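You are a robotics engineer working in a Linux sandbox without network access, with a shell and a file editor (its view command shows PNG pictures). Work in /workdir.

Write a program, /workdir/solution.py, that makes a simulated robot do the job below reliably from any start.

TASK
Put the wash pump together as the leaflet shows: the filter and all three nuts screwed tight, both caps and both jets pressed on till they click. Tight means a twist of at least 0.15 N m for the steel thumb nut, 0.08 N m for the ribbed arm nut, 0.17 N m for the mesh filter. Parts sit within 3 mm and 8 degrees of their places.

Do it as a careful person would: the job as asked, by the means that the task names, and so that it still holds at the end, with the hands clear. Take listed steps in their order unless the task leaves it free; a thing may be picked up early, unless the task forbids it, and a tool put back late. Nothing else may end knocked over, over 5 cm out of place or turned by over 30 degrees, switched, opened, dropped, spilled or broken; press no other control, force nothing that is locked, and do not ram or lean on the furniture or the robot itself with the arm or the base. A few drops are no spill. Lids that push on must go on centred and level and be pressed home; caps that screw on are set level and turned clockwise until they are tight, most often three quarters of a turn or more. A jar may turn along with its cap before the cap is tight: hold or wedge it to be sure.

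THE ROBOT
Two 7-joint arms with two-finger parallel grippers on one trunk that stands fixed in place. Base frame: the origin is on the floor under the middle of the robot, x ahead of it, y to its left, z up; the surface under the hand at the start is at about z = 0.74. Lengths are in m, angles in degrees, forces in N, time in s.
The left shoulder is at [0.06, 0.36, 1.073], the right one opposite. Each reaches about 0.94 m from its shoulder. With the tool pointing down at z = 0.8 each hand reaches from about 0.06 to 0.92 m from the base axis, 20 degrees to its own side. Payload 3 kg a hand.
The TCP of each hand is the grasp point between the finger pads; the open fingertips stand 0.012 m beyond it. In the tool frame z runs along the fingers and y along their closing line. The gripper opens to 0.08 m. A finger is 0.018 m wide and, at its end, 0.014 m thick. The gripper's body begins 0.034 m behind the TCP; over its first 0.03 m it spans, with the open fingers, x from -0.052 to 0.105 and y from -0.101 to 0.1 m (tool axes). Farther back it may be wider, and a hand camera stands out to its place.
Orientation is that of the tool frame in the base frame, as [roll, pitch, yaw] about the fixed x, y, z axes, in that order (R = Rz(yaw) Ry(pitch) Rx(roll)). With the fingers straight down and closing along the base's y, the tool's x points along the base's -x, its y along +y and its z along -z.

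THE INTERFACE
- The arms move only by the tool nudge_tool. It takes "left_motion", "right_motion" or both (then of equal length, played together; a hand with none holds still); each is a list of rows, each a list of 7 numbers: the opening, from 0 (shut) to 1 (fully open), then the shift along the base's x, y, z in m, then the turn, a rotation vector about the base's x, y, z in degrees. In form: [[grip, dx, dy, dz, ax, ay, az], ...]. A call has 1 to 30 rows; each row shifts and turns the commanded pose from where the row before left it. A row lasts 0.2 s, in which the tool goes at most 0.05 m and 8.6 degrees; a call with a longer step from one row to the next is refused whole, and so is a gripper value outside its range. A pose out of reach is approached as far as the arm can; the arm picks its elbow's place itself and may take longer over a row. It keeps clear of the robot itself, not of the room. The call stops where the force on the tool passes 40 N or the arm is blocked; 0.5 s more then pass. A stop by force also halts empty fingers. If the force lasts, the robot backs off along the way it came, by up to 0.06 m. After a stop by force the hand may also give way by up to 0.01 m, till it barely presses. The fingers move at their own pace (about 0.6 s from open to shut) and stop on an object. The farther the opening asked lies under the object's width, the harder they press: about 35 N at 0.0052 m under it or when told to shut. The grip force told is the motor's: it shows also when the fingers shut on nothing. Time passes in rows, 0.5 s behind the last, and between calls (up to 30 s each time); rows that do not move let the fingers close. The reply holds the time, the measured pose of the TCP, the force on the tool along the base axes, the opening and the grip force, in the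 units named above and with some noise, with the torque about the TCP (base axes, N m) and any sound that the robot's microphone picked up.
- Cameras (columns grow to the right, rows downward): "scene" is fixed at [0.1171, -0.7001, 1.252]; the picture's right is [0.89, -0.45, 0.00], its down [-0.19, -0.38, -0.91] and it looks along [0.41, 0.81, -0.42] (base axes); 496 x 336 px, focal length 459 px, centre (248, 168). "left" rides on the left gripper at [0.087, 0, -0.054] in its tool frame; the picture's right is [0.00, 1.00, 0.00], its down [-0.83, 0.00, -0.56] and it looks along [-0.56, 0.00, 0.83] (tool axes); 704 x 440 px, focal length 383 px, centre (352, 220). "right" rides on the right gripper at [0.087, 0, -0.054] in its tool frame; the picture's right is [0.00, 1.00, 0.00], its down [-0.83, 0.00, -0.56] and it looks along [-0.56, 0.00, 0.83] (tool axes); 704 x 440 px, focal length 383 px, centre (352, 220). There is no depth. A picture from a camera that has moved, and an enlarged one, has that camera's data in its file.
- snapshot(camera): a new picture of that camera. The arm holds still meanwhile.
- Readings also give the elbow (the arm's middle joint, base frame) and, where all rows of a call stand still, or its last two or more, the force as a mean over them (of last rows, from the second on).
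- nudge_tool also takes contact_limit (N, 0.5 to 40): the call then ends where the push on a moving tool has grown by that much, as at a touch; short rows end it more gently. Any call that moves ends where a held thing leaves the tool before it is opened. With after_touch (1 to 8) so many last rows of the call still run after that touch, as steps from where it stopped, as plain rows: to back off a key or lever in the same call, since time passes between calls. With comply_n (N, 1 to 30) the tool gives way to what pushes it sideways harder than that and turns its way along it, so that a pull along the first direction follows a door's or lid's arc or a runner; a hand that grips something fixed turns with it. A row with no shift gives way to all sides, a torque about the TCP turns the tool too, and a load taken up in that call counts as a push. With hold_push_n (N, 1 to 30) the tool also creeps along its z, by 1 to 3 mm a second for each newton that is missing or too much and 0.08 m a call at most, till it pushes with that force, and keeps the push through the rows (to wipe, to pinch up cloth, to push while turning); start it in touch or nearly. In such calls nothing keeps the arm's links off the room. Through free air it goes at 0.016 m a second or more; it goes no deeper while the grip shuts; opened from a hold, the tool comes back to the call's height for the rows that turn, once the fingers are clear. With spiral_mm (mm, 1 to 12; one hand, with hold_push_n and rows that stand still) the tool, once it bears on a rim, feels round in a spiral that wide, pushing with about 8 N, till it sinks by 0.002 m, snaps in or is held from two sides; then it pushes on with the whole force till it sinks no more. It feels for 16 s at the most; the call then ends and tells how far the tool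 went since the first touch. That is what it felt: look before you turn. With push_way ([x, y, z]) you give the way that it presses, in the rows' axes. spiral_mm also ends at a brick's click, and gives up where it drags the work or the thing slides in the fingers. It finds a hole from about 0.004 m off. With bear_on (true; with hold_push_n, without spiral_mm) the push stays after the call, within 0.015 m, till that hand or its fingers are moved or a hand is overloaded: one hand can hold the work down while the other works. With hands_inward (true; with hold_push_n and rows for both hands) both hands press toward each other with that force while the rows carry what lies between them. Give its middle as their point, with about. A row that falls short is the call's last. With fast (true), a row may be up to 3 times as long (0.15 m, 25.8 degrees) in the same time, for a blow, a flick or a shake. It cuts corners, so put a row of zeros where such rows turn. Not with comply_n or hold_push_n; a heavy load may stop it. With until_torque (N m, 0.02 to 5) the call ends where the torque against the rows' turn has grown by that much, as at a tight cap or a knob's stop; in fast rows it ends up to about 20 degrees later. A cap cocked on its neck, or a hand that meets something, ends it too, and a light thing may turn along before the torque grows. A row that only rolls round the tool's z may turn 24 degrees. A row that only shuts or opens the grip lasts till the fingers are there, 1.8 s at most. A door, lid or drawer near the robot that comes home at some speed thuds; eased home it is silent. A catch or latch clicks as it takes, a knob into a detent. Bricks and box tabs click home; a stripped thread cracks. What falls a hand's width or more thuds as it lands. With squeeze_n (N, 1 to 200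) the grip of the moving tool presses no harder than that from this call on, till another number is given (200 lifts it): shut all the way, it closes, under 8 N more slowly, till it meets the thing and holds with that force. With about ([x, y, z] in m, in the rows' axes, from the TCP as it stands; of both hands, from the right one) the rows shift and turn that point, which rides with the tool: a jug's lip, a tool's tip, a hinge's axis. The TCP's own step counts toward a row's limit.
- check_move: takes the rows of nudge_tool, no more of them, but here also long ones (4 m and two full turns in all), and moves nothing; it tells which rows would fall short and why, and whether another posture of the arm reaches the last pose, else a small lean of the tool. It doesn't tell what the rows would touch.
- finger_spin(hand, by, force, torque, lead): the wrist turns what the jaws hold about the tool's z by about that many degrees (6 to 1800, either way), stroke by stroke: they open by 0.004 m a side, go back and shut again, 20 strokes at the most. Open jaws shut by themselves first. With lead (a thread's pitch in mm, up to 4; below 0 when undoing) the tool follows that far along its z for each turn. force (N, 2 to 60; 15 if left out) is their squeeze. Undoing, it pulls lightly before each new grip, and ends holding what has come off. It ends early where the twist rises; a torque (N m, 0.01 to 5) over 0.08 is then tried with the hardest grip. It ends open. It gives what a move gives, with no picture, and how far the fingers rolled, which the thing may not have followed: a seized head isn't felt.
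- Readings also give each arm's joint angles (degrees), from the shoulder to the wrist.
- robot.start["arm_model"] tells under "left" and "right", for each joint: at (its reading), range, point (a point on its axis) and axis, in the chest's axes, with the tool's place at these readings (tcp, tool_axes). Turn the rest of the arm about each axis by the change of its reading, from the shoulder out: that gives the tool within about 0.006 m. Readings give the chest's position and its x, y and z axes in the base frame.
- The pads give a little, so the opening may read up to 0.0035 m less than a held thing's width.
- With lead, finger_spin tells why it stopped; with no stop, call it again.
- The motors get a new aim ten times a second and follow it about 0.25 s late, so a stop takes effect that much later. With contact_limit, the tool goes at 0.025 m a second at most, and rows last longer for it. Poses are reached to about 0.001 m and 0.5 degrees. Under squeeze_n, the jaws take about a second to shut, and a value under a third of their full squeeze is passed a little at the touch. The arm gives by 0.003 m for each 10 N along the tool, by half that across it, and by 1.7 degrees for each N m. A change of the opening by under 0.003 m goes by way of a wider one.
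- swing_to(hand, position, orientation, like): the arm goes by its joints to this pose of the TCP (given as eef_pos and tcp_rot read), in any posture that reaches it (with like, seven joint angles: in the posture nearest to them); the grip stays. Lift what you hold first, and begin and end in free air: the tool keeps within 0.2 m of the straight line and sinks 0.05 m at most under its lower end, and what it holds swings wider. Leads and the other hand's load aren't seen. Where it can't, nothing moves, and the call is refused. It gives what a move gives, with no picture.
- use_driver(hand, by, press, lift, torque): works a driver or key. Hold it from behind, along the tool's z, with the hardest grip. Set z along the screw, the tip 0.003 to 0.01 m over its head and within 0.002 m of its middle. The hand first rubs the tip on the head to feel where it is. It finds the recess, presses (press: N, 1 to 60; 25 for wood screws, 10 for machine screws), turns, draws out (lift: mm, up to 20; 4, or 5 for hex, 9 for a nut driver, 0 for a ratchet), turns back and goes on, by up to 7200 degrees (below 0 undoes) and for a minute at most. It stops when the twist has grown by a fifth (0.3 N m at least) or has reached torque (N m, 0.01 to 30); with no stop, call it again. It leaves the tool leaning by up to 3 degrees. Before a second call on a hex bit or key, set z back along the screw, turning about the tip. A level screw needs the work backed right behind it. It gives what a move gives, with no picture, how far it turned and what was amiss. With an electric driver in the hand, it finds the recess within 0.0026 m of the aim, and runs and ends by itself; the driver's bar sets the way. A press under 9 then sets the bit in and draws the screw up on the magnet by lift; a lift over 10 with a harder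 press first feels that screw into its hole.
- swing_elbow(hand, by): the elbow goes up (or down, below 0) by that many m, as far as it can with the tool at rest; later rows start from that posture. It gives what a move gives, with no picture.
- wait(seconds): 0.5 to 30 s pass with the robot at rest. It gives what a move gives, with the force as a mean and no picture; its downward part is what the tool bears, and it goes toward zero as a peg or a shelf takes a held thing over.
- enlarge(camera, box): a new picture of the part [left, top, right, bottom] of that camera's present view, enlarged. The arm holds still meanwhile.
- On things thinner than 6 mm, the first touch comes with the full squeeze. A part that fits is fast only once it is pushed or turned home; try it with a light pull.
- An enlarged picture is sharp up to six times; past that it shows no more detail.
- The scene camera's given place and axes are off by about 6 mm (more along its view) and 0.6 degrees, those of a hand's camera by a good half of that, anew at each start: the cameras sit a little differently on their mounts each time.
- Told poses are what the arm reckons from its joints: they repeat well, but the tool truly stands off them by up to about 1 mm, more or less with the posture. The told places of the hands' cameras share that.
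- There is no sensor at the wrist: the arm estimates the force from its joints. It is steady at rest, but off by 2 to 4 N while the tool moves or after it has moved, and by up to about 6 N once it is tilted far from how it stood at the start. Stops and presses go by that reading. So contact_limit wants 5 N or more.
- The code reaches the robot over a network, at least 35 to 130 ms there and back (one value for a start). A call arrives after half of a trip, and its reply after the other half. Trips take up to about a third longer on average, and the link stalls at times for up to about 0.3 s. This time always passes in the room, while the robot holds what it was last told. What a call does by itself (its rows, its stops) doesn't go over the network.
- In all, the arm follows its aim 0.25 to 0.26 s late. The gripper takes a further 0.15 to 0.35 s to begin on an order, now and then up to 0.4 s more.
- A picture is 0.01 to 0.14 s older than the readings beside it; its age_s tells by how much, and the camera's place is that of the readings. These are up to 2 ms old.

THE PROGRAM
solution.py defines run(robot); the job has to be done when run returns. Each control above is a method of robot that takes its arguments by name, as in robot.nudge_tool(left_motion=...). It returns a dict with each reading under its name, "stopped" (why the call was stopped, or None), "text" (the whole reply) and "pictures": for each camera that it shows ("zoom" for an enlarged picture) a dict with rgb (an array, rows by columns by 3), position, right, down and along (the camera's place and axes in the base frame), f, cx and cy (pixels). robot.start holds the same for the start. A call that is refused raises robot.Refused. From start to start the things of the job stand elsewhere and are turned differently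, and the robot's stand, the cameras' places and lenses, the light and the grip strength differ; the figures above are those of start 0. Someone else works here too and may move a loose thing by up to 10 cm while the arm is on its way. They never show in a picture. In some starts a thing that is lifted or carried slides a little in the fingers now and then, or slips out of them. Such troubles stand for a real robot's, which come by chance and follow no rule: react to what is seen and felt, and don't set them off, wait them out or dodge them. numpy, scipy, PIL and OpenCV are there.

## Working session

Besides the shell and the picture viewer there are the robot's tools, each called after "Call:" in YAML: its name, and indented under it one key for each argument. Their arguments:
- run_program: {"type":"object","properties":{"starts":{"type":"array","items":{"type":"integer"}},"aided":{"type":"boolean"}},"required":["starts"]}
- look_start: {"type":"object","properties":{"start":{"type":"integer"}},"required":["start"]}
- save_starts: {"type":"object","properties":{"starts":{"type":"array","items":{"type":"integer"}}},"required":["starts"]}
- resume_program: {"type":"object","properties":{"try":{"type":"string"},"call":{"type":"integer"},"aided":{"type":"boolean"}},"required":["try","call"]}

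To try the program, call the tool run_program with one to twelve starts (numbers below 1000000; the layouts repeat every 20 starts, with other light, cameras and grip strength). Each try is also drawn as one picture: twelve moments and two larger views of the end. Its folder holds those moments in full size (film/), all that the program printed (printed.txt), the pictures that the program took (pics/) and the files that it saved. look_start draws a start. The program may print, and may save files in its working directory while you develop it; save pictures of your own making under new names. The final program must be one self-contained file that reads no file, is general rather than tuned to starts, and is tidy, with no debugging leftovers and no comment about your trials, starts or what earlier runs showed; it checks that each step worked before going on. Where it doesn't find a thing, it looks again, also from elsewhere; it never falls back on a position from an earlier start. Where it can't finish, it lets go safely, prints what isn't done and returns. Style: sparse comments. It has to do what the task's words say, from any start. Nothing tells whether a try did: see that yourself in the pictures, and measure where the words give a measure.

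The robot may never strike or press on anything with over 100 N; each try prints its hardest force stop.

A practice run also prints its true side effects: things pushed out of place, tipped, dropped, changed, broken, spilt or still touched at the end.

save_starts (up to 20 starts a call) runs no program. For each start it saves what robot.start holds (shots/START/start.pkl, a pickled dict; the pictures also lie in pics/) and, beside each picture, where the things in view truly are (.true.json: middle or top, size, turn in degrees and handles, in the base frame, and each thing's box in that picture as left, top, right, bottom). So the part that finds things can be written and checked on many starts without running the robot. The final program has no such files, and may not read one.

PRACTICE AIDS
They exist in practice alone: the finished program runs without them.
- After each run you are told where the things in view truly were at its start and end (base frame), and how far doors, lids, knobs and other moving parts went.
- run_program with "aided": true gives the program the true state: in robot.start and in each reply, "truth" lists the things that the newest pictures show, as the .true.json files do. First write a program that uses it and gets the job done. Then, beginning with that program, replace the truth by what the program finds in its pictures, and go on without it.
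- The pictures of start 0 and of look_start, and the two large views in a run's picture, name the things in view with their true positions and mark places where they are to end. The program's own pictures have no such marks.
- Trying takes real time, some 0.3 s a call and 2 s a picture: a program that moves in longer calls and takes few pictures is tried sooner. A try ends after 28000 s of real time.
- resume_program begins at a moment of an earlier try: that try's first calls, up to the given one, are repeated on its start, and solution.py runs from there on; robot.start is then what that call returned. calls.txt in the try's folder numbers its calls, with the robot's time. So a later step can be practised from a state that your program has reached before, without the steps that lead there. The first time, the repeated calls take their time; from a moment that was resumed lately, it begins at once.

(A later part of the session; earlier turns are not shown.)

```bash
cd /workdir && cat build.sh && wc -l src/* && ls runs | tail -20
```

```text
#!/bin/bash
# ./build.sh        final program;  ./build.sh dev [extra.py ...]   with logs
cd /workdir
if [ "$1" = dev ]; then shift; cat src/*.py dev/hooks.py dev/log.py "$@" > solution.py; else cat src/*.py > solution.py; fi
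python3 -c "import ast;ast.parse(open('solution.py').read())" && wc -l solution.py
  306 src/a_geom.py
  176 src/b_view.py
  148 src/c_hand.py
  120 src/d_find.py
  108 src/e_plan.py
  726 src/f_job.py
 1584 total
022_start3
023_start0
023_start2
024_start0
024_start1
024_start3
024_start4
025_start0
026_start45
026_start46
026_start48
026_start51
027_start62
027_start65
027_start68
027_start71
028_start84
028_start89
028_start94
028_start99
```

```bash
cd /workdir && cat src/a_geom.py src/b_view.py
```

```text
"""Puts the wash pump together. Lengths are in mm and angles in degrees, except at the robot's interface."""
import copy
import re
from dataclasses import dataclass
from functools import cached_property

import cv2
import numpy as np
from scipy.optimize import least_squares
from scipy.spatial import ConvexHull
from scipy.spatial.transform import Rotation

TABLE = 740.0


class Trouble(Exception):
    """A step went wrong and has to be tried anew."""


def frame(x=0.0, y=0.0, z=0.0, yaw=0.0, pitch=0.0):
    pose = np.eye(4)
    pose[:3, :3] = Rotation.from_euler("yz", [pitch, yaw], degrees=True).as_matrix()
    pose[:3, 3] = x, y, z
    return pose


def moved(pose, shift=(0, 0, 0), turn=(0, 0, 0)):
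    """The pose shifted, and turned about its own origin, along its parent's axes."""
    out = pose.copy()
    out[:3, :3] = Rotation.from_rotvec(turn, degrees=True).as_matrix() @ pose[:3, :3]
    out[:3, 3] += shift
    return out


def apply(pose, points):
    return np.asarray(points, float) @ pose[:3, :3].T + pose[:3, 3]


def turn_between(start, end):
    return Rotation.from_matrix(end[:3, :3] @ start[:3, :3].T).as_rotvec(degrees=True)


def heading(pose):
    return np.degrees(np.arctan2(pose[1, 0], pose[0, 0]))


def tilt(pose):
    return np.degrees(np.arccos(np.clip(pose[2, 2], -1, 1)))


def upright(pose, z=None):
    return frame(pose[0, 3], pose[1, 3], pose[2, 3] if z is None else z, heading(pose))


def wrap(angle, period=360.0):
    return (angle + period / 2) % period - period / 2


inv = np.linalg.inv
norm = np.linalg.norm


# ---------------------------------------------------------------- shapes

def arc(x, y, z, radius, start=0.0, end=360.0):
    """Points on a level arc, with their tangents."""
    count = int(np.clip(radius * 4, 16, 72) * (end - start) / 360) + 1
    a = np.radians(start + (end - start) * (np.arange(count) + 0.5) / count)
    return np.stack([x + radius * np.cos(a), y + radius * np.sin(a), z + 0 * a, -np.sin(a), np.cos(a), 0 * a], 1)


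def line(start, end):
    start, way = np.array(start, float), np.subtract(end, start)
    count = int(np.clip(norm(way) / 1.2, 2, 50))
    points = start + np.outer((np.arange(count) + 0.5) / count, way)
    return np.hstack([points, np.tile(way / norm(way), (count, 1))])


class Lathe:
    """A solid of revolution, from its outline as (radius, height) pairs."""
    CELL = 0.1

    def __init__(self, outline, at=(0.0, 0.0)):
        self.outline, self.at = np.array(outline, float), np.array(at, float)
        cells = np.round((self.outline + [0, 1]) / self.CELL).astype(np.int32)
        grid = cv2.fillPoly(np.zeros(cells.max(0)[::-1] + 3, np.uint8), [cells], 1)
        self.grid = cv2.erode(grid, np.ones((3, 3), np.uint8)) > 0
        self.creases = [arc(*at, z, r) for r, z in dict.fromkeys(outline) if r > 0]

    def holds(self, points):
        r = np.hypot(points[..., 0] - self.at[0], points[..., 1] - self.at[1]) / self.CELL + 0.5
        z = (points[..., 2] + 1) / self.CELL + 0.5
        rows, cols = self.grid.shape
        return self.grid[np.clip(z, 0, rows - 1).astype(int), np.minimum(r, cols - 1).astype(int)]

    def contours(self, eye):
        dx, dy = eye[:2] - self.at
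        found = []
        for (r1, z1), (r2, z2) in zip(self.outline, self.outline[1:]):
            if z2 - z1 < 1.6 or min(r1, r2) == 0:
                continue
            cosine = (r1 + (r2 - r1) / (z2 - z1) * (eye[2] - z1)) / max(np.hypot(dx, dy), 1e-6)
            for side in (1, -1) if abs(cosine) < 1 else ():
                a = np.arctan2(dy, dx) + side * np.arccos(cosine)
                out = np.array([np.cos(a), np.sin(a)])
                found.append(line((*(self.at + r1 * out), z1), (*(self.at + r2 * out), z2)))
        return found


class Shape:
    """The edges and the volume of a thing that stands upright on z = 0."""

    def __init__(self, lathes, edges=(), solid=None, half=None, period=0, reversible=False):
        self.lathes, self.solid, self.period, self.reversible = lathes, solid, period, reversible
        self.edges = np.vstack([c for lathe in lathes for c in lathe.creases] + list(edges))
        self.radius = lathes[0].outline[:, 0].max()
        self.height = max(lathe.outline[:, 1].max() for lathe in lathes)
        self.half = np.array(half or (self.radius, self.radius), float)

    def holds(self, points):
        inside = self.solid(points[..., 0], points[..., 1], points[..., 2]) if self.solid else False
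        for lathe in self.lathes:
            inside = inside | lathe.holds(points)
        return inside

    @cached_property
    def tops(self):
        """Points all over the upper surface."""
        axes = [np.linspace(0.3 - half, half - 0.3, int(half / 1.2) + 2) for half in self.half]
        points = np.stack(np.meshgrid(*axes, np.arange(self.height - 0.3, 0, -1.0)), -1)
        points = points.reshape(-1, *points.shape[2:])
        inside = self.holds(points)
        return points[np.arange(len(points)), inside.argmax(1)][inside.any(1)] + [0, 0, 0.3]

    @cached_property
    def waist(self):
        """The point of the axis at which the thing is widest."""
        heights = self.edges[norm(self.edges[:, :2], axis=1) > self.radius - 0.3, 2]
        return np.array([0, 0, (heights.min() + heights.max()) / 2])

    @cached_property
    def rests(self):
        """The poses in which the thing can lie with its middle over the origin, its top toward -x."""
        if self.period >= 180:
            return [frame()]
        outline = np.round([(side * np.hypot(x, y), z) for x, y, z in self.edges[:, :3] for side in (1, -1)], 1)
        hull, poses = ConvexHull(outline), []
        for (out, up, offset), ends in zip(hull.equations, outline[hull.simplices]):
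            lean = abs(np.degrees(np.arctan2(out, -up)))
            if out > -1e-6 and norm(ends[0] - ends[1]) > 2.5 and not (self.reversible and lean > 170):
                poses.append(frame(np.sin(np.radians(lean)) * self.height / 2, 0, -offset, 0, -lean))
        return poses

    def edges_from(self, eye):
        return np.vstack([self.edges] + [c for lathe in self.lathes for c in lathe.contours(eye)])

    def hides(self, points, eye):
        near, far, ways = cross_box(points, eye, [*-self.half, 0], [*self.half, self.height])
        hidden = far > near
        near, far = near[hidden, None], far[hidden, None]
        steps = near + (far - near) * np.linspace(0, 1, 28) ** 1.7
        hidden[hidden] = self.holds(points[hidden, None] + steps[..., None] * ways[hidden, None]).any(1)
        return hidden


def cross_box(points, eye, low, high):
    """Where the rays from the points to the eye enter and leave a box."""
    ways = eye - points
    length = norm(ways, axis=1)
    ways = ways / length[:, None] + 1e-9
    ends = np.stack([(np.array(low) - points) / ways, (np.array(high) - points) / ways])
    return np.maximum(ends.min(0).max(1), 0.3), np.minimum(ends.max(0).min(1), length), ways


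def ring(outer, inner, height, lead=0.8):
    return Lathe([(inner, 0), (outer, 0), (outer, height - 0.4), (outer - 0.4, height),
                  (inner + lead, height), (inner, height - lead), (inner, 0)])


def peg(radius, foot, top, bevel, at=(0.0, 0.0)):
    return Lathe([(0, foot), (radius, foot), (radius, top - bevel), (radius - bevel, top), (0, top)], at)


def cap(radius, height, bevel, bore, depth):
    return Lathe([(bore + 0.8, 0), (radius - 0.4, 0), (radius, 0.4), (radius, height - bevel), (radius - bevel, height),
                  (0, height), (0, depth), (bore, depth), (bore, 0.8), (bore + 0.8, 0)])


DECK = 30.0
SHAFT, SUMP, SEAT = (-35.0, 0.0), (55.0, -24.0), (62.0, 42.0)
STUDS = [(-35.0, 48.0), (-35.0, -48.0)]
WELLS = [(SHAFT, 29.0, 12.0), (SUMP, 26.4, 10.0)]
PEGS = [(82.0, 0.0), (-82.0, 0.0)]


def housing_shape():
    def solid(x, y, z):
        inside = np.maximum(abs(x) - 94.9, abs(y) - 62.9) + np.maximum(z - DECK + 1.5, 0) < 0
        for at, radius, floor in WELLS + [(SEAT, 8.4, 20.0)]:
            inside &= (np.hypot(x - at[0], y - at[1]) > radius + 0.1 + np.maximum(z - DECK + 1, 0)) | (z < floor - 0.1)
        shaft = (np.maximum(abs(x - SHAFT[0]), abs(y)) < 3.2) & (z < 39)
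        outlet = (np.hypot(x - SEAT[0], z - 14) < 9) & (abs(y - 73) < 10)
        return inside & (z < DECK - 0.1) | shaft | outlet

    edges = [arc(*at, z, r) for at, radius, floor in WELLS
             for z, r in ((DECK, radius + 1), (DECK - 1, radius), (floor, radius))]
    for side in (1, -1):
        for inset, z in ((0, DECK - 1.5), (1.5, DECK)):
            edges.append(line((-85, side * (63 - inset), z), (85, side * (63 - inset), z)))
            edges.append(line((side * (95 - inset), -53, z), (side * (95 - inset), 53, z)))
    seat = Lathe([(8.4, DECK), (12, DECK), (12, 37.5), (11.5, 38), (9.4, 38), (8.4, 37), (8.4, DECK)], SEAT)
    posts = [peg(2.9, DECK, 48, 0.7, at) for at in STUDS] + [peg(3.4, 39, 45.7, 0.6, SHAFT)]
    return Shape([seat] + posts, edges, solid, (95, 83), 360)


def cover_shape():
    def solid(x, y, z):
        r = np.hypot(x, abs(y) - 48)
        return (z < 3.7) & (r > 3.6) & ((r < 9.9) | (abs(x) < 8.9) & (abs(y) < 48))

    edges = []
    for side in (1, -1):
        edges.append(arc(0, side * 48, 3.8, 3.5))
        for z in (0, 3.8):
            edges.append(arc(0, side * 48, z, 10, side * 90 - 110, side * 90 + 110))
            edges += [line((x, side * 33, z), (x, side * 43, z)) for x in (9, -9)]
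    body = Lathe([(0, 0), (33, 0), (33, 3.8), (29, 3.8), (29, 11), (13, 25), (13, 39.3), (12.3, 40), (9, 40),
                  (9, 63.8), (8.2, 64.6), (6, 64.6), (6, 75), (5, 76), (0, 76)])
    return Shape([body], edges, solid, (33, 58), 180)


def arm_shape():
    def solid(x, y, z):
        return (z < 9.0) & (abs(x) > 12) & (abs(x) < 99.5) & (abs(y) < 12.2 - abs(x) * 0.035)

    edges = []
    for side in (1, -1):
        edges += [arc(side * x, side * y, 10, 1.4) for x, y in ((28, 3), (43, -3), (58, 3))]
        for z in (1, 9.1):
            edges += [line((side * 16, k * 11.8, z), (side * 92, k * 9.15, z)) for k in (1, -1)]
            edges.append(line((side * 99.8, -4, z), (side * 99.8, 4, z)))
    hub = Lathe([(9.4, 0), (17, 0), (17, 14.6), (16.6, 15), (9.4, 15), (9.4, 0)])
    return Shape([hub] + [peg(4.5, 10, 17, 0.5, at) for at in PEGS], edges, solid, (100, 17), 180)


def impeller_shape():
    edges = [line(*apply(frame(yaw=a), [(3.6, -3.6, 20), (3.6, 3.6, 20)])) for a in range(0, 360, 90)] * 4
    for a in range(0, 360, 45):
        for dx, dy in ((0.53, -0.84), (-0.53, 0.84)):
            edges.append(line(*apply(frame(yaw=a), [(12.1 + dx, dy, 8.6), (23.9 + dx, 7.5 + dy, 8.6)])))
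    return Shape([Lathe([(0, 0), (25, 0), (25, 2), (8, 2), (8, 19.5), (7.5, 20), (0, 20)])], edges, period=90)


SHAPES = {
    "housing": housing_shape(),
    "seal": Shape([ring(11, 5.4, 8)], reversible=True),
    "impeller": impeller_shape(),
    "impeller cap": Shape([cap(7.5, 9.7, 0.45, 3.15, 6)]),
    "cover": cover_shape(),
    "thumb nut": Shape([Lathe([(3.3, 0), (7, 0), (7, 8), (11.8, 8), (11.8, 17.5), (11.3, 18), (3.3, 18), (3.3, 0)])]),
    "valve": Shape([Lathe([(0, 0), (7.2, 0), (8, 0.8), (8, 13.2), (7.2, 14), (5, 14), (5, 33.2), (4.2, 34), (0, 34)])]),
    "valve cap": Shape([cap(15.4, 24, 0.55, 12.25, 21)]),
    "filter": Shape([Lathe([(0, 0), (26, 0), (26, 7.1), (26, 31.5), (26, 45.4), (25.5, 45.9), (23.7, 45.9),
                            (23, 45.2), (23, 3), (0, 3)])]),
    "strainer": Shape([Lathe([(0, 0), (22.3, 0), (22.3, 20), (25.5, 20), (25.5, 22.4), (25, 22.9), (19.3, 22.9),
                              (19.3, 3), (4, 3), (4, 25), (8, 25), (8, 36.6), (7, 37.6), (0, 37.6)])]),
    "thrust ring": Shape([ring(15, 9.4, 10)], reversible=True),
    "spray arm": arm_shape(),
    "arm nut": Shape([cap(14.75, 15, 0.6, 6.3, 12)]),
    "jet": Shape([Lathe([(5.3, 0), (7.6, 0), (8, 0.4), (8, 10.2), (7.05, 12.3), (0, 13), (0, 8), (4.6, 8), (4.6, 0.7),
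                         (5.3, 0)])], [arc(0, 0, 13, 1.5)]),
}


class Thing:
    def __init__(self, name, pose):
        self.name, self.shape, self.pose = name, SHAPES[name], pose

    def __iter__(self):
        return iter((self.shape, self.pose))

    @property
    def place(self):
        return self.pose[:3, 3]

    @property
    def tops(self):
        return apply(self.pose, self.shape.tops)

    def covers(self, point, margin):
        hull = cv2.convexHull(np.float32(self.tops[:, :2]))
        return cv2.pointPolygonTest(hull, (float(point[0]), float(point[1])), True) > -margin


class Assembly:
    """Several things as one shape, in the frame of the origin."""

    def __init__(self, things, origin):
        self.parts = [(shape, inv(origin) @ pose) for shape, pose in things]

    def edges_from(self, eye):
        found = [(shape.edges_from(apply(inv(pose), eye)), pose) for shape, pose in self.parts]
        return np.vstack([np.hstack([apply(pose, edges[:, :3]), edges[:, 3:] @ pose[:3, :3].T]) for edges, pose in found])

    def hides(self, points, eye):
        return np.any([shape.hides(apply(inv(pose), points), apply(inv(pose), eye)) for shape, pose in self.parts], axis=0)


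# ---------------------------------------------------------------- seeing

# A hand's frame is its tool frame turned over: z is up, and x points away from the camera.
FLIP = np.diag([-1.0, 1.0, -1.0, 1.0])
MOUNT = np.array([[0, 0.8269, 0.5624, -86.6], [1, 0, 0, 0], [0, 0.5624, -0.8269, 54.0], [0, 0, 0, 1]])
WIDTH, HEIGHT, FOCUS = 704, 440, 382.6


def sample(image, uv):
    uv = np.asarray(uv, np.float32)
    return cv2.remap(image, uv[..., 0], uv[..., 1], cv2.INTER_LINEAR, borderMode=cv2.BORDER_REPLICATE)


def edge_field(image, floor):
    """Each pixel's edge direction as a doubled angle, of length near 1 where the edge is clear."""
    gx = cv2.Sobel(image, cv2.CV_32F, 1, 0, scale=1 / 8)
    gy = cv2.Sobel(image, cv2.CV_32F, 0, 1, scale=1 / 8)
    xx, xy, yy = (gx * gx).sum(2), (gx * gy).sum(2), (gy * gy).sum(2)
    return np.dstack([xx - yy, 2 * xy]) / (xx + yy + floor ** 2)[..., None]


def doubled(normals):
    return np.stack([normals[..., 0] ** 2 - normals[..., 1] ** 2, 2 * normals[..., 0] * normals[..., 1]], -1)


class View:
    """A picture from a hand's camera."""

    def __init__(self, hand, picture):
        self.hand, self.tool, self.gap = hand, hand.pose, hand.gap
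        self.rgb, self.f = np.asarray(picture["rgb"]), picture["f"]
        self.centre = np.array([picture["cx"], picture["cy"]]) - 0.5
        self.masked = np.zeros(self.rgb.shape[:2], np.uint8)
        self.image = cv2.GaussianBlur(self.rgb.astype(np.float32), (0, 0), 0.8)
        self.grain = max(float(np.median(norm(self.image[::3, 1::3][:, :200] - self.image[::3, ::3][:, :200], axis=2))), 0.5)

    @property
    def camera(self):
        return self.tool @ self.hand.mount

    @cached_property
    def tints(self):
        """Each pixel's brightness, red and blue against the mat's, as logarithms."""
        logs = np.log(self.image + 12)
        green = logs[..., 1] - (logs[..., 0] + logs[..., 2]) / 2
        mat = (green > 0.075) & (green < 0.22)
        logs = logs - np.median(logs[mat] if mat.any() else logs[0], axis=0)
        return np.dstack([logs.mean(2), logs[..., 0] - logs[..., 1], logs[..., 2] - logs[..., 1]])

    @cached_property
    def open_pixels(self):
        """The pixels that no finger covers."""
        rows, cols = self.rgb.shape[:2]
        rays = grid((2, 2), (cols, rows), 4, 0.0)
        rays = np.dstack([(rays[..., :2] - self.centre) / self.f, np.ones(rays.shape[:2])]) * 300
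        shown = self.shows(apply(self.camera, rays.reshape(-1, 3)), 2.5).reshape(rays.shape[:2])
        return cv2.resize(shown.astype(np.uint8), (cols, rows), interpolation=cv2.INTER_NEAREST)

    def from_hand(self):
        """This view in the hand's own frame."""
        view = copy.copy(self)
        view.tool = np.eye(4)
        return view

    def aim_point(self):
        """Where the camera's axis meets the table."""
        camera = self.camera
        return camera[:2, 3] + camera[:2, 2] * (TABLE - camera[2, 3]) / camera[2, 2]

    def project(self, points):
        local = apply(inv(self.camera), points)
        return self.centre + self.f * local[..., :2] / np.maximum(local[..., 2:], 1.0)

    def pixel(self, point):
        """The size of a pixel at that point."""
        return max(apply(inv(self.camera), point)[2], 30.0) / self.f

    def shows(self, points, margin=0.5):
        """Which points lie in the picture and not behind a finger."""
        uv = self.project(points)
        seen = (uv > 3).all(1) & (uv < np.array(self.rgb.shape[1::-1]) - 4).all(1)
        local, eye = apply(inv(self.tool), points), self.hand.mount[:3, 3]
        for half, inner, outer, low, high in ((9, 0, 15, -12, 5), (10, 7, 21, 5, 14), (11, 10, 27, 14, 40)):
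            for side in (1, -1):
                ys = sorted([side * (self.gap / 2 + inner - margin), side * (self.gap / 2 + outer + margin)])
                near, far, _ = cross_box(local, eye, [-half - margin, ys[0], low - margin], [half + margin, ys[1], high])
                seen &= far <= near
        return seen

    def edges_of(self, shape, pose, screens=()):
        """The shape's edge points that this view should show, in the shape's frame."""
        eye = self.camera[:3, 3]
        edges = shape.edges_from(apply(inv(pose), eye))
        edges = edges[self.shows(apply(pose, edges[:, :3]))]
        for other, place in [(shape, pose), *screens]:
            edges = edges[~other.hides(apply(inv(place) @ pose, edges[:, :3]), apply(inv(place), eye))]
        return edges

    def trace(self, edges, pose):
        """Pixels of edge points, and the edges' normals in the picture."""
        uv = self.project(apply(pose, edges[:, :3]))
        along = self.project(apply(pose, edges[:, :3] + 0.1 * edges[:, 3:])) - uv
        along /= norm(along, axis=1, keepdims=True) + 1e-9
        return uv, np.stack([along[:, 1], -along[:, 0]], 1)

    def nearest_edges(self, uv, normals, reach):
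        """How far along each normal the picture has an edge, in pixels; nan where it has none."""
        steps = np.arange(-np.ceil(reach) - 1, np.ceil(reach) + 1.1, 0.5)
        lines = uv[:, None] + steps[:, None] * normals[:, None]
        along = 1.5 * np.stack([-normals[:, 1], normals[:, 0]], 1)[:, None]
        left, middle, right = (sample(self.image, lines + k * along) for k in (-1, 0, 1))
        profile = (left + middle + right) / 3
        slope = norm(profile[:, 2:] - profile[:, :-2], axis=2)
        skew = norm(left - right, axis=2)[:, 2:-2] / 3
        before, here, after, steps = slope[:, :-2], slope[:, 1:-1], slope[:, 2:], steps[2:-2]
        peaks = (here >= before) & (here > after) & (here > 2.2 * self.grain) & (skew < 0.55 * here)
        merit = peaks * np.sqrt(here) * np.exp(-0.5 * (steps / (0.6 * reach)) ** 2)
        best = np.arange(len(uv)), merit.argmax(1)
        bend = np.minimum(before[best] - 2 * here[best] + after[best], -1e-6)
        return np.where(peaks[best], steps[best[1]] + 0.25 * (before[best] - after[best]) / bend, np.nan)


def search(view, shape, pose, span, turns=(0.0,), screens=()):
    """The best match of the shape among level shifts of up to span and the given turns."""
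    pixel = view.pixel(pose[:3, 3])
    step = max(span / 14, pixel)
    field = cv2.GaussianBlur(edge_field(view.image, 3 * view.grain + 2), (0, 0), 0.6 * step / pixel)
    ticks = np.arange(-np.ceil(span / step), np.ceil(span / step) + 1) * step
    shifts = np.stack(np.meshgrid(ticks, ticks, [0.0]), -1).reshape(-1, 3)
    best, best_pose = -1.0, pose
    for turn in turns:
        trial = pose @ frame(yaw=turn)
        edges = view.edges_of(shape, trial, screens)
        if len(edges) < 20:
            continue
        edges = edges[::len(edges) // 160 + 1]
        normals = view.trace(edges, trial)[1]
        uv = view.project(apply(trial, edges[:, :3]) + shifts[:, None])
        scores = (sample(field, uv) * doubled(normals)).sum(2).mean(1)
        if scores.max() > best:
            best, best_pose = scores.max(), moved(trial, shifts[scores.argmax()])
    return best_pose


def fit(views, shape, pose, slack, reach=2.0, screens=()):
    """Pulls the shape's edges onto the pictures'. slack tells how far the pose may be off: three shifts
    and three turns along the base's axes. Returns the pose and the share of the edges that were found."""
    slack = np.maximum(slack, 1e-4)
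    total, share = np.zeros(6), 0.0
    for turn, span in enumerate(np.geomspace(reach, 0.25, 7)):
        now = moved(pose, total[:3], total[3:])
        if turn % 3 == 0:
            seen = [(view, view.edges_of(shape, now, screens)) for view in views]
            seen = [(view, edges) for view, edges in seen if len(edges) >= 12]
        if not seen:
            return pose, 0.0
        rows, gaps, spans = [], [], []
        for view, edges in seen:
            pixel = view.pixel(now[:3, 3])
            uv, normals = view.trace(edges, now)
            nudged = [view.project(apply(moved(now, d[:3], d[3:]), edges[:, :3])) for d in 0.01 * np.eye(6)]
            rows.append(((np.stack(nudged) - uv) * normals).sum(2).T * pixel / 0.01)
            gaps.append(view.nearest_edges(uv, normals, max(span / pixel, 1.2)) * pixel)
            spans.append(np.full(len(edges), max(span, 1.2 * pixel)))
        rows, gaps, spans = np.vstack(rows), np.concatenate(gaps), np.concatenate(spans)
        found, step = np.isfinite(gaps), np.zeros(6)
        rows, gaps, spans = rows[found], gaps[found], spans[found]
        for _ in range(5):
            weights = 4000 / len(found) / (1 + ((gaps - rows @ step) / (0.4 * spans)) ** 2)
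            step = np.linalg.solve(rows.T @ (rows * weights[:, None]) + np.diag(slack ** -2),
                                   rows.T @ (weights * gaps) - total / slack ** 2)
        total += step
        share = np.sum(abs(gaps - rows @ step) < 0.8 * spans) / len(found)
    return moved(pose, total[:3], total[3:]), share
```

```bash
cd /workdir && cat src/c_hand.py src/d_find.py src/e_plan.py
```

```text
# ---------------------------------------------------------------- moving

REST = ((0, 0, 0), (0, 0, 0))


class Hand:
    """One arm with its gripper and camera."""

    def __init__(self, robot, name, readings):
        self.robot, self.name, self.readings = robot, name, readings
        self.side = 1 if name == "left" else -1
        self.shoulder = 1000 * np.add(robot.start["arm_model"][name]["point"][0], robot.start["chest position"])
        self.mount, self.calibrated, self.clicked = MOUNT, False, False
        self.rest = frame(380, 500 * self.side, TABLE + 320)
        self.opening, self.yaw, self.aim = self.gap, 0.0, self.pose

    @property
    def pose(self):
        pose = np.eye(4)
        pose[:3, :3] = Rotation.from_euler("xyz", self.readings[self.name + "_tcp_rot"], degrees=True).as_matrix()
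        pose[:3, 3] = self.position
        return pose @ FLIP

    @property
    def position(self):
        return 1000 * np.array(self.readings[self.name + "_eef_pos"])

    @property
    def gap(self):
        return 1000 * self.readings[self.name + "_finger_gap"]

    @property
    def force(self):
        return np.array(self.readings[self.name + "_ft_force"])

    def distance(self, point):
        return norm(np.asarray(point)[..., :2] - self.shoulder[:2], axis=-1)

    def strain(self, point):
        """How unwillingly the arm works at that point."""
        distance = self.distance(point)
        return 0.004 * distance + 0.003 * max(distance - 730, 0) ** 2 + 0.001 * max(300 - distance, 0) ** 2

    def easy_yaw(self, point):
        """The yaw at that point which puts the wrist in the middle of its range."""
        dx, dy = np.asarray(point)[:2] - self.shoulder[:2]
        return np.degrees(np.arctan2(dy, dx)) - 45 * self.side

    def within_reach(self, pose):
        """The pose, shifted if the arm would be stretched or folded up there."""
        x, y, z = apply(inv(pose), self.shoulder)
        to_wrist = np.hypot(np.hypot(x, y) - 88, z - 207)
        excess = to_wrist - np.clip(to_wrist, 240, 690)
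        return moved(pose, (self.shoulder - pose[:3, 3]) * [1, 1, 0] * excess / self.distance(pose[:3, 3]))

    def call(self, control, **arguments):
        reply = getattr(self.robot, control)(**arguments)
        self.readings.update({key: value for key, value in reply.items() if key.startswith(("left_", "right_"))})
        for sound in re.findall(r"snap|pop", " ".join(re.findall(r"heard:.*", reply["text"]))):
            self.clicked = sound == "snap"
        return reply

    def play(self, rows, **options):
        """Runs rows of (shift, turn), or of (shift, turn, opening)."""
        table = []
        for shift, turn, *opening in rows:
            self.opening = float(np.clip(opening[0] if opening else self.opening, 0, 80))
            table.append([self.opening / 80, *(np.array(shift) / 1000).tolist(), *np.array(turn, float).tolist()])
        for first in range(0, len(table), 30):
            reply = self.call("nudge_tool", **{self.name + "_motion": table[first:first + 30]}, **options)
            for shift, turn, *_ in rows[first:first + 30]:
                self.aim = moved(self.aim, shift, turn)
            self.follow(reply["stopped"] or options.keys() & {"hold_push_n", "comply_n"})
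            if reply["stopped"]:
                break
        return reply

    def follow(self, anew):
        """Keeps track of the commanded pose: sticking joints scatter the measured one around it."""
        pose = self.pose
        shift, turn = pose[:3, 3] - self.aim[:3, 3], turn_between(self.aim, pose)
        gain = 1.0 if anew or norm(shift) > 2.5 or norm(turn) > 2 else 0.2
        self.aim = moved(self.aim, gain * shift, gain * turn)
        wrist = self.readings[self.name + "_joint angles"][6]
        guess = self.easy_yaw(pose[:3, 3]) + self.side * (wrist + 45)
        self.yaw = guess + wrap(heading(pose) - guess)

    def rows_to(self, *poses, pace=48.0):
        """Rows through the poses; each yaw is reached the way that the wrist can go."""
        rows, pose, yaw = [], self.aim, self.yaw
        for goal in poses:
            easy = self.easy_yaw(goal[:3, 3])
            spin = wrap(heading(goal) - yaw)
            if abs(yaw + spin - easy) > 165:
                spin = easy + wrap(heading(goal) - easy) - yaw
            lean = turn_between(moved(pose, turn=(0, 0, spin)), goal)
            shift = goal[:3, 3] - pose[:3, 3]
            count = int(max(norm(shift) / pace, np.hypot(spin, norm(lean)) / 8.2)) + 1
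            start = pose
            for k in np.arange(1, count + 1) / count:
                step = moved(moved(start, turn=(0, 0, spin)), turn=k * lean)
                step = moved(step, k * shift, (0, 0, (k - 1) * spin))
                rows.append((step[:3, 3] - pose[:3, 3], turn_between(pose, step)))
                pose = step
            yaw += spin
        return rows

    def move(self, *poses, opening=None, pace=48.0, **options):
        if opening is not None:
            self.opening = min(opening, 80.0)
        return self.play(self.rows_to(*poses, pace=pace) + [REST] * (not options), **options)

    def is_at(self, pose):
        return norm(self.position - pose[:3, 3]) < 4 and norm(turn_between(self.pose, pose)) < 3

    def swing(self, pose):
        angles = Rotation.from_matrix((pose @ FLIP)[:3, :3]).as_euler("xyz", degrees=True)
        self.call("swing_to", hand=self.name, position=(pose[:3, 3] / 1000).tolist(), orientation=angles.tolist())
        self.follow(True)

    def grip(self, opening, **options):
        return self.play([(*REST, opening)], **options)

    def look(self, points=None, margin=6.0):
        """A picture, enlarged to the given points if there are any."""
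        if points is not None:
            local = apply(inv(self.pose @ self.mount), points)
            uv = np.array([WIDTH, HEIGHT]) / 2 + FOCUS * local[:, :2] / np.maximum(local[:, 2:], 1)
            size = np.ptp(uv, axis=0) + 2 * margin * FOCUS / max(local[:, 2].min(), 30)
            size = np.array([WIDTH, HEIGHT]) * max(size[0] / WIDTH, size[1] / HEIGHT, 0.25)
            if size[0] < 0.9 * WIDTH:
                corner = np.clip((uv.min(0) + uv.max(0) - size) / 2, 0, np.array([WIDTH, HEIGHT]) - size)
                box = [int(v) for v in (*corner, *(corner + size))]
                return View(self, self.call("enlarge", camera=self.name, box=box)["pictures"]["zoom"])
        return View(self, self.call("snapshot", camera=self.name)["pictures"][self.name])


def aimed_at(point, distance, yaw, pitch=0.0):
    """The hand's pose that has the point in the middle of the picture."""
    pose = frame(yaw=yaw, pitch=pitch)
    return moved(pose, np.asarray(point) - apply(pose @ MOUNT, (0, 0, distance)))


def corners(shape, pose):
    x, y = shape.half
    return apply(pose, [(i * x, j * y, z) for i in (1, -1) for j in (1, -1) for z in (0, shape.height)])


# ---------------------------------------------------------------- finding things on the mat

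# The heights at which a thing shows its outline best, and its colour against the mat's: brightness, red, blue.
LOOKS = {
    "housing": ([30.0], (0.0, 0.08, 0.17)),
    "seal": ([8.0], (-0.5, 0.44, -0.11)),
    "impeller": ([2.0], (0.15, 0.1, 0.08)),
    "impeller cap": ([9.5], (-0.15, 0.39, 0.67)),
    "cover": ([3.8], (-0.4, -0.32, 0.6)),
    "thumb nut": ([17.8], (0.3, 0.09, 0.13)),
    "valve": ([13.6, 33.5], (-1.1, 0.04, 0.08)),
    "valve cap": ([23.8], (0.03, 0.58, 0.35)),
    "filter": ([45.6], (-0.85, 0.07, 0.11)),
    "strainer": ([22.6], (0.25, -0.01, 0.2)),
    "thrust ring": ([9.8], (0.0, 0.19, -0.75)),
    "spray arm": ([9.1], (0.4, 0.09, 0.13)),
    "arm nut": ([14.6], (-0.65, 0.09, 0.14)),
    "jet": ([10.2], (-0.15, 0.5, -0.46)),
}
AREA = np.array([[120.0, -620.0], [1040.0, 620.0]])


def likeness(tints, colour):
    off = tints - np.float32(colour)
    spread = 0.045 + 0.2 * np.hypot(*colour[1:])
    return np.exp(-0.5 * ((off[..., 0] / 0.4) ** 2 + (off[..., 1] ** 2 + off[..., 2] ** 2) / spread ** 2))


def bare(tints):
    """How surely each pixel shows the mat."""
    off = np.hypot(tints[..., 1] + tints[..., 2], 0.6 * (tints[..., 1] - tints[..., 2]))
    return np.clip((0.15 - off) / 0.05, 0, 1) * (tints[..., 0] > -0.8)


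def grid(low, high, cell, z):
    xs, ys = np.arange(low[0], high[0], cell), np.arange(low[1], high[1], cell)
    return np.stack(np.meshgrid(xs, ys, [z]), -1)[:, :, 0]


def flattened(view, points):
    """Where the points of a level grid lie in the picture, and which of them it shows."""
    uv = view.project(points).astype(np.float32)
    return uv, cv2.remap(view.open_pixels, uv[..., 0], uv[..., 1], cv2.INTER_NEAREST) > 0


def stencils(shape, level, cell, yaw):
    """The thing's outline, face and surround at that height, as seen from above."""
    size = int((norm(shape.half) if shape.period else shape.radius) / cell + 12 / cell)
    points = grid([-size * cell] * 2, [(size + 0.5) * cell] * 2, cell, level - 0.7)
    face = shape.holds(apply(frame(yaw=-yaw), points)).astype(np.uint8)
    edges = shape.edges[abs(shape.edges[:, 2] - level) < 1.6]
    places, along = apply(frame(yaw=yaw), edges[:, :3]), apply(frame(yaw=yaw), edges[:, 3:])
    outline = np.zeros(face.shape + (2,), np.float32)
    np.add.at(outline, tuple(np.round(places[:, 1::-1] / cell + size).astype(int).T), -doubled(along[:, :2]) / len(edges))
    body = cv2.fillConvexPoly(face.copy(), cv2.convexHull(cv2.findNonZero(face)), 1)
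    away = cv2.distanceTransform(1 - body, cv2.DIST_L2, 3) * cell
    surround = (away > 3) & (away < 9)
    return outline, np.float32(face / face.sum()), np.float32(surround / surround.sum())


def match(views, shape, colour, points, cell, yaws):
    """How well the thing would explain the pictures at each point of a level grid, and at which yaw."""
    layers, counts = np.zeros(points.shape[:2] + (4,), np.float32), np.full(points.shape[:2], 1e-3, np.float32)
    for view in views:
        uv, seen = flattened(view, points)
        seen &= sample(view.masked, uv) == 0
        tints = sample(view.tints, uv)
        field = edge_field(sample(view.image, uv), 3 * view.grain + 2)
        layers += np.dstack([field, likeness(tints, colour), bare(tints)]) * seen[..., None]
        counts += seen
    layers = [np.ascontiguousarray(layers[..., k] / counts) for k in range(4)]
    best, best_yaw = np.zeros(counts.shape, np.float32), np.zeros(counts.shape)
    for yaw in yaws:
        outline, face, surround = stencils(shape, points[0, 0, 2] - TABLE, cell, yaw)
        edge = sum(cv2.filter2D(layers[k], -1, np.ascontiguousarray(outline[..., k])) for k in (0, 1))
        score = np.maximum(edge, 0) * cv2.filter2D(layers[2], -1, face) * (0.25 + cv2.filter2D(layers[3], -1, surround))
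        best_yaw[score > best] = yaw
        best = np.maximum(best, score)
    return best, best_yaw


def spot(views, name, count=5):
    """The likeliest places of a thing in one hand's pictures, as (score, pose)."""
    shape, (levels, colour) = SHAPES[name], LOOKS[name]
    cell, yaws = (2.5, range(0, shape.period, 4)) if shape.period >= 180 else (1.25, [0])
    middles = np.array([view.aim_point() for view in views])
    low, high = np.maximum(middles.min(0) - 330, AREA[0]), np.minimum(middles.max(0) + 330, AREA[1])
    scores = 1.0
    for level in levels:
        points = grid(low, high, cell, TABLE + level)
        score, yaw = match(views, shape, colour, points, cell, yaws)
        scores = scores * cv2.dilate(score, np.ones((len(levels),) * 2)) ** (1 / len(levels))
    found = []
    for _ in range(count):
        row, col = np.unravel_index(scores.argmax(), scores.shape)
        found.append((float(scores[row, col]), frame(*points[row, col, :2], TABLE, yaw[row, col])))
        cv2.circle(scores, (int(col), int(row)), int(max(shape.half.min(), 14) / cell), 0, -1)
    return found


def resting_pose(views, part, screens):
    """Tries each way in which the part can lie. Returns its place on the table, its pose there
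    and the share of its edges that were found."""
    # The inner edges on the two ends count several times: often they alone tell the ends apart.
    marked, matches = copy.copy(part.shape), []
    r, z = norm(marked.edges[:, :2], axis=1), marked.edges[:, 2]
    telling = (r < marked.radius - 1.5) & (np.minimum(z, marked.height - z) < 1)
    marked.edges = np.vstack([marked.edges] + [marked.edges[telling]] * 3)
    for rest in part.shape.rests:
        shape, lying = Assembly([(marked, rest)], frame()), 5 < tilt(rest) < 170
        turns = range(0, 360, 12) if lying else range(0, part.shape.period or 1, 3)
        for view in views:
            start = search(view, shape, part.pose, 24, turns, screens)
            for turn in (0, 180)[:1 + lying]:
                place, share = fit(views, shape, start @ frame(yaw=turn), (3, 3, 0.7, 1, 1, 8), 2.5, screens)
                count = sum(len(other.edges_of(shape, place, screens)) for other in views)
                matches.append(((share - 0.28) * count, upright(place, TABLE), rest, share))
    return max(matches, key=lambda match: match[0])[1:]


# ---------------------------------------------------------------- keeping clear

def silhouettes(view, things, margin):
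    """The pixels that the things cover, with a margin in mm."""
    mask = np.zeros(view.rgb.shape[:2], np.uint8)
    for shape, pose in things:
        feet = shape.tops * [1, 1, 0]
        uv = view.project(apply(pose, np.vstack([shape.tops, feet])))
        hull = cv2.convexHull(np.clip(uv, -3000, 3000).astype(np.int32))
        cv2.fillConvexPoly(mask, hull, 1)
        cv2.polylines(mask, [hull], True, 1, int(min(2 * margin / view.pixel(pose[:3, 3]), 99)) + 1)
    return mask


class Terrain:
    """The mat, and whatever stands on or beside it that is not part of the job."""
    CELL = 4.0

    def __init__(self, views, things):
        self.cells = grid(*AREA, self.CELL, TABLE)
        mat, strange, shown = np.zeros((3, *self.cells.shape[:2]), bool)
        for view in views:
            seen, empty, known = self.read(view, things)
            mat, strange, shown = mat | seen & empty, strange | seen & ~empty & ~known, shown | seen
        blocked = cv2.morphologyEx(np.uint8(~mat & (strange | ~shown)), cv2.MORPH_OPEN, np.ones((2, 2), np.uint8))
        self.free = blocked == 0

        # What rises behind the mat may be a leaning leaflet; what lies beside it is taken for a mound.
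        index = np.arange(blocked.shape[1])
        last_free = np.maximum.accumulate(np.where(self.free, index, -1), axis=1)
        behind = np.where(last_free < 0, 0, index - last_free)
        beside = cv2.distanceTransform(blocked, cv2.DIST_L2, 3)
        across = self.free.sum(1, keepdims=True) * self.CELL > 200
        depth = np.where(across, behind, beside) * self.CELL
        heights = np.minimum(np.where(across, 18, -4) + 1.5 * depth, 270)
        self.tops = (self.cells + heights[..., None] * [0, 0, 1])[depth > 0]

    def read(self, view, things):
        uv, seen = flattened(view, self.cells)
        return seen, sample(bare(view.tints), uv) > 0.5, sample(silhouettes(view, things, 4), uv) > 0

    def changed(self, view, things, near):
        """Whether the picture shows something new on the mat near that point."""
        seen, empty, known = self.read(view, things)
        doubtful = cv2.dilate(np.uint8(~self.free), np.ones((19, 19), np.uint8)) > 0
        new = seen & ~empty & ~known & ~doubtful & (norm(self.cells[..., :2] - near[:2], axis=2) < 120)
        # Glare has a strange colour too, but no sharp outline.
        colours = np.ascontiguousarray(view.tints[..., 1:])
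        sharp = norm(cv2.morphologyEx(colours, cv2.MORPH_GRADIENT, np.ones((5, 5), np.uint8)), axis=2) > 0.11
        sharp = cv2.dilate(np.uint8(sharp & (silhouettes(view, things, 4) == 0)), np.ones((15, 15), np.uint8))
        new = cv2.erode(np.uint8(new), np.ones((3, 3), np.uint8)) > 0
        return np.sum(new & (sample(sharp, flattened(view, self.cells)[0]) > 0)) >= 2

    def forget(self, part):
        """Clears what a fallen part has added to the obstacles."""
        reach = np.hypot(part.shape.half.min(), part.shape.height / 2) + 8
        self.tops = self.tops[norm(self.tops[:, :2] - part.place[:2], axis=1) > reach]
        self.free |= norm(self.cells[..., :2] - part.place[:2], axis=2) <= reach

    def room(self, things):
        """Each cell's distance from the nearest thing or edge."""
        free = np.uint8(self.free)
        for shape, pose in things:
            cols, rows = np.round((apply(pose, shape.tops)[:, :2] - AREA[0]) / self.CELL).astype(int).T
            free[np.clip(rows, 0, free.shape[0] - 1), np.clip(cols, 0, free.shape[1] - 1)] = 0
        return cv2.distanceTransform(free, cv2.DIST_L2, 5) * self.CELL


def hand_boxes(opening):
    """The hand's underside: from x, to x, from |y|, to |y|, height."""
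    inner = opening / 2
    return np.array([(-9, 9, inner, inner + 14.5, -12), (-10, 10, inner, inner + 21, 5), (-11, 11, inner, inner + 27, 14),
                     (-21, 21, 0, 102, 34), (-33, 33, 0, 105, 56), (28, 53, 0, 18, 42), (-106, -73, 0, 23, 46),
                     (-75, 0, 0, 16, 60), (-55, 55, 0, 55, 100)])


def clearances(tops, point, opening, yaws, sight=0.0, pitch=0.0):
    """The room that the hand has at that point for each yaw, up to 12 mm. Whatever would
    hide a thing of radius sight from the camera counts against it as well."""
    tops = tops - point
    tops = tops[(np.hypot(tops[:, 0], tops[:, 1]) < 125 + 2 * abs(pitch)) & (tops[:, 2] > -20)]
    x0, x1, y0, y1, low = hand_boxes(opening).T[..., None]
    rooms = []
    for yaw in yaws:
        x, y, z = apply(inv(frame(yaw=yaw, pitch=pitch)), tops).T
        dx, dy = np.maximum(np.maximum(x0 - x, x - x1), 0), np.maximum(np.maximum(y0 - abs(y), abs(y) - y1), 0)
        gaps = np.sqrt(dx ** 2 + dy ** 2 + (2 * np.maximum(low - z, 0)) ** 2)
        room = gaps.min(initial=12.0) - np.log1p(np.sum(gaps == 0))
        hidden = (abs(y) < sight) & (x < -sight) & (x > -90) & (z > -x - sight - 12)
        rooms.append(room * (1 - 0.4 * min(hidden.sum() / 12, 1)) if room > 0 else room)
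    return np.array(rooms)


def lowest(pitch):
    """The least height of the hand over the table at that pitch."""
    return TABLE + 1.2 + 12 * np.cos(np.radians(pitch)) + 9 * np.sin(np.radians(abs(pitch)))


def safe_height(tops, pose, opening, load):
    """The height at which the hand, placed and turned like the pose, clears everything.
    load is the radius of what it holds and how far that hangs down."""
    tops = tops[norm(tops[:, :2] - pose[:2, 3], axis=1) < 140]
    x, y, z = apply(frame(yaw=-heading(pose)), tops - [*pose[:2, 3], 0]).T
    x0, x1, _, y1, low = np.vstack([hand_boxes(opening), (-load[0], load[0], 0, load[0], -load[1])]).T[..., None]
    under = (x > x0 - 15) & (x < x1 + 15) & (abs(y) < y1 + 15)
    return (z - low)[under].max(initial=TABLE + max(load[1], 12)) + 22
```

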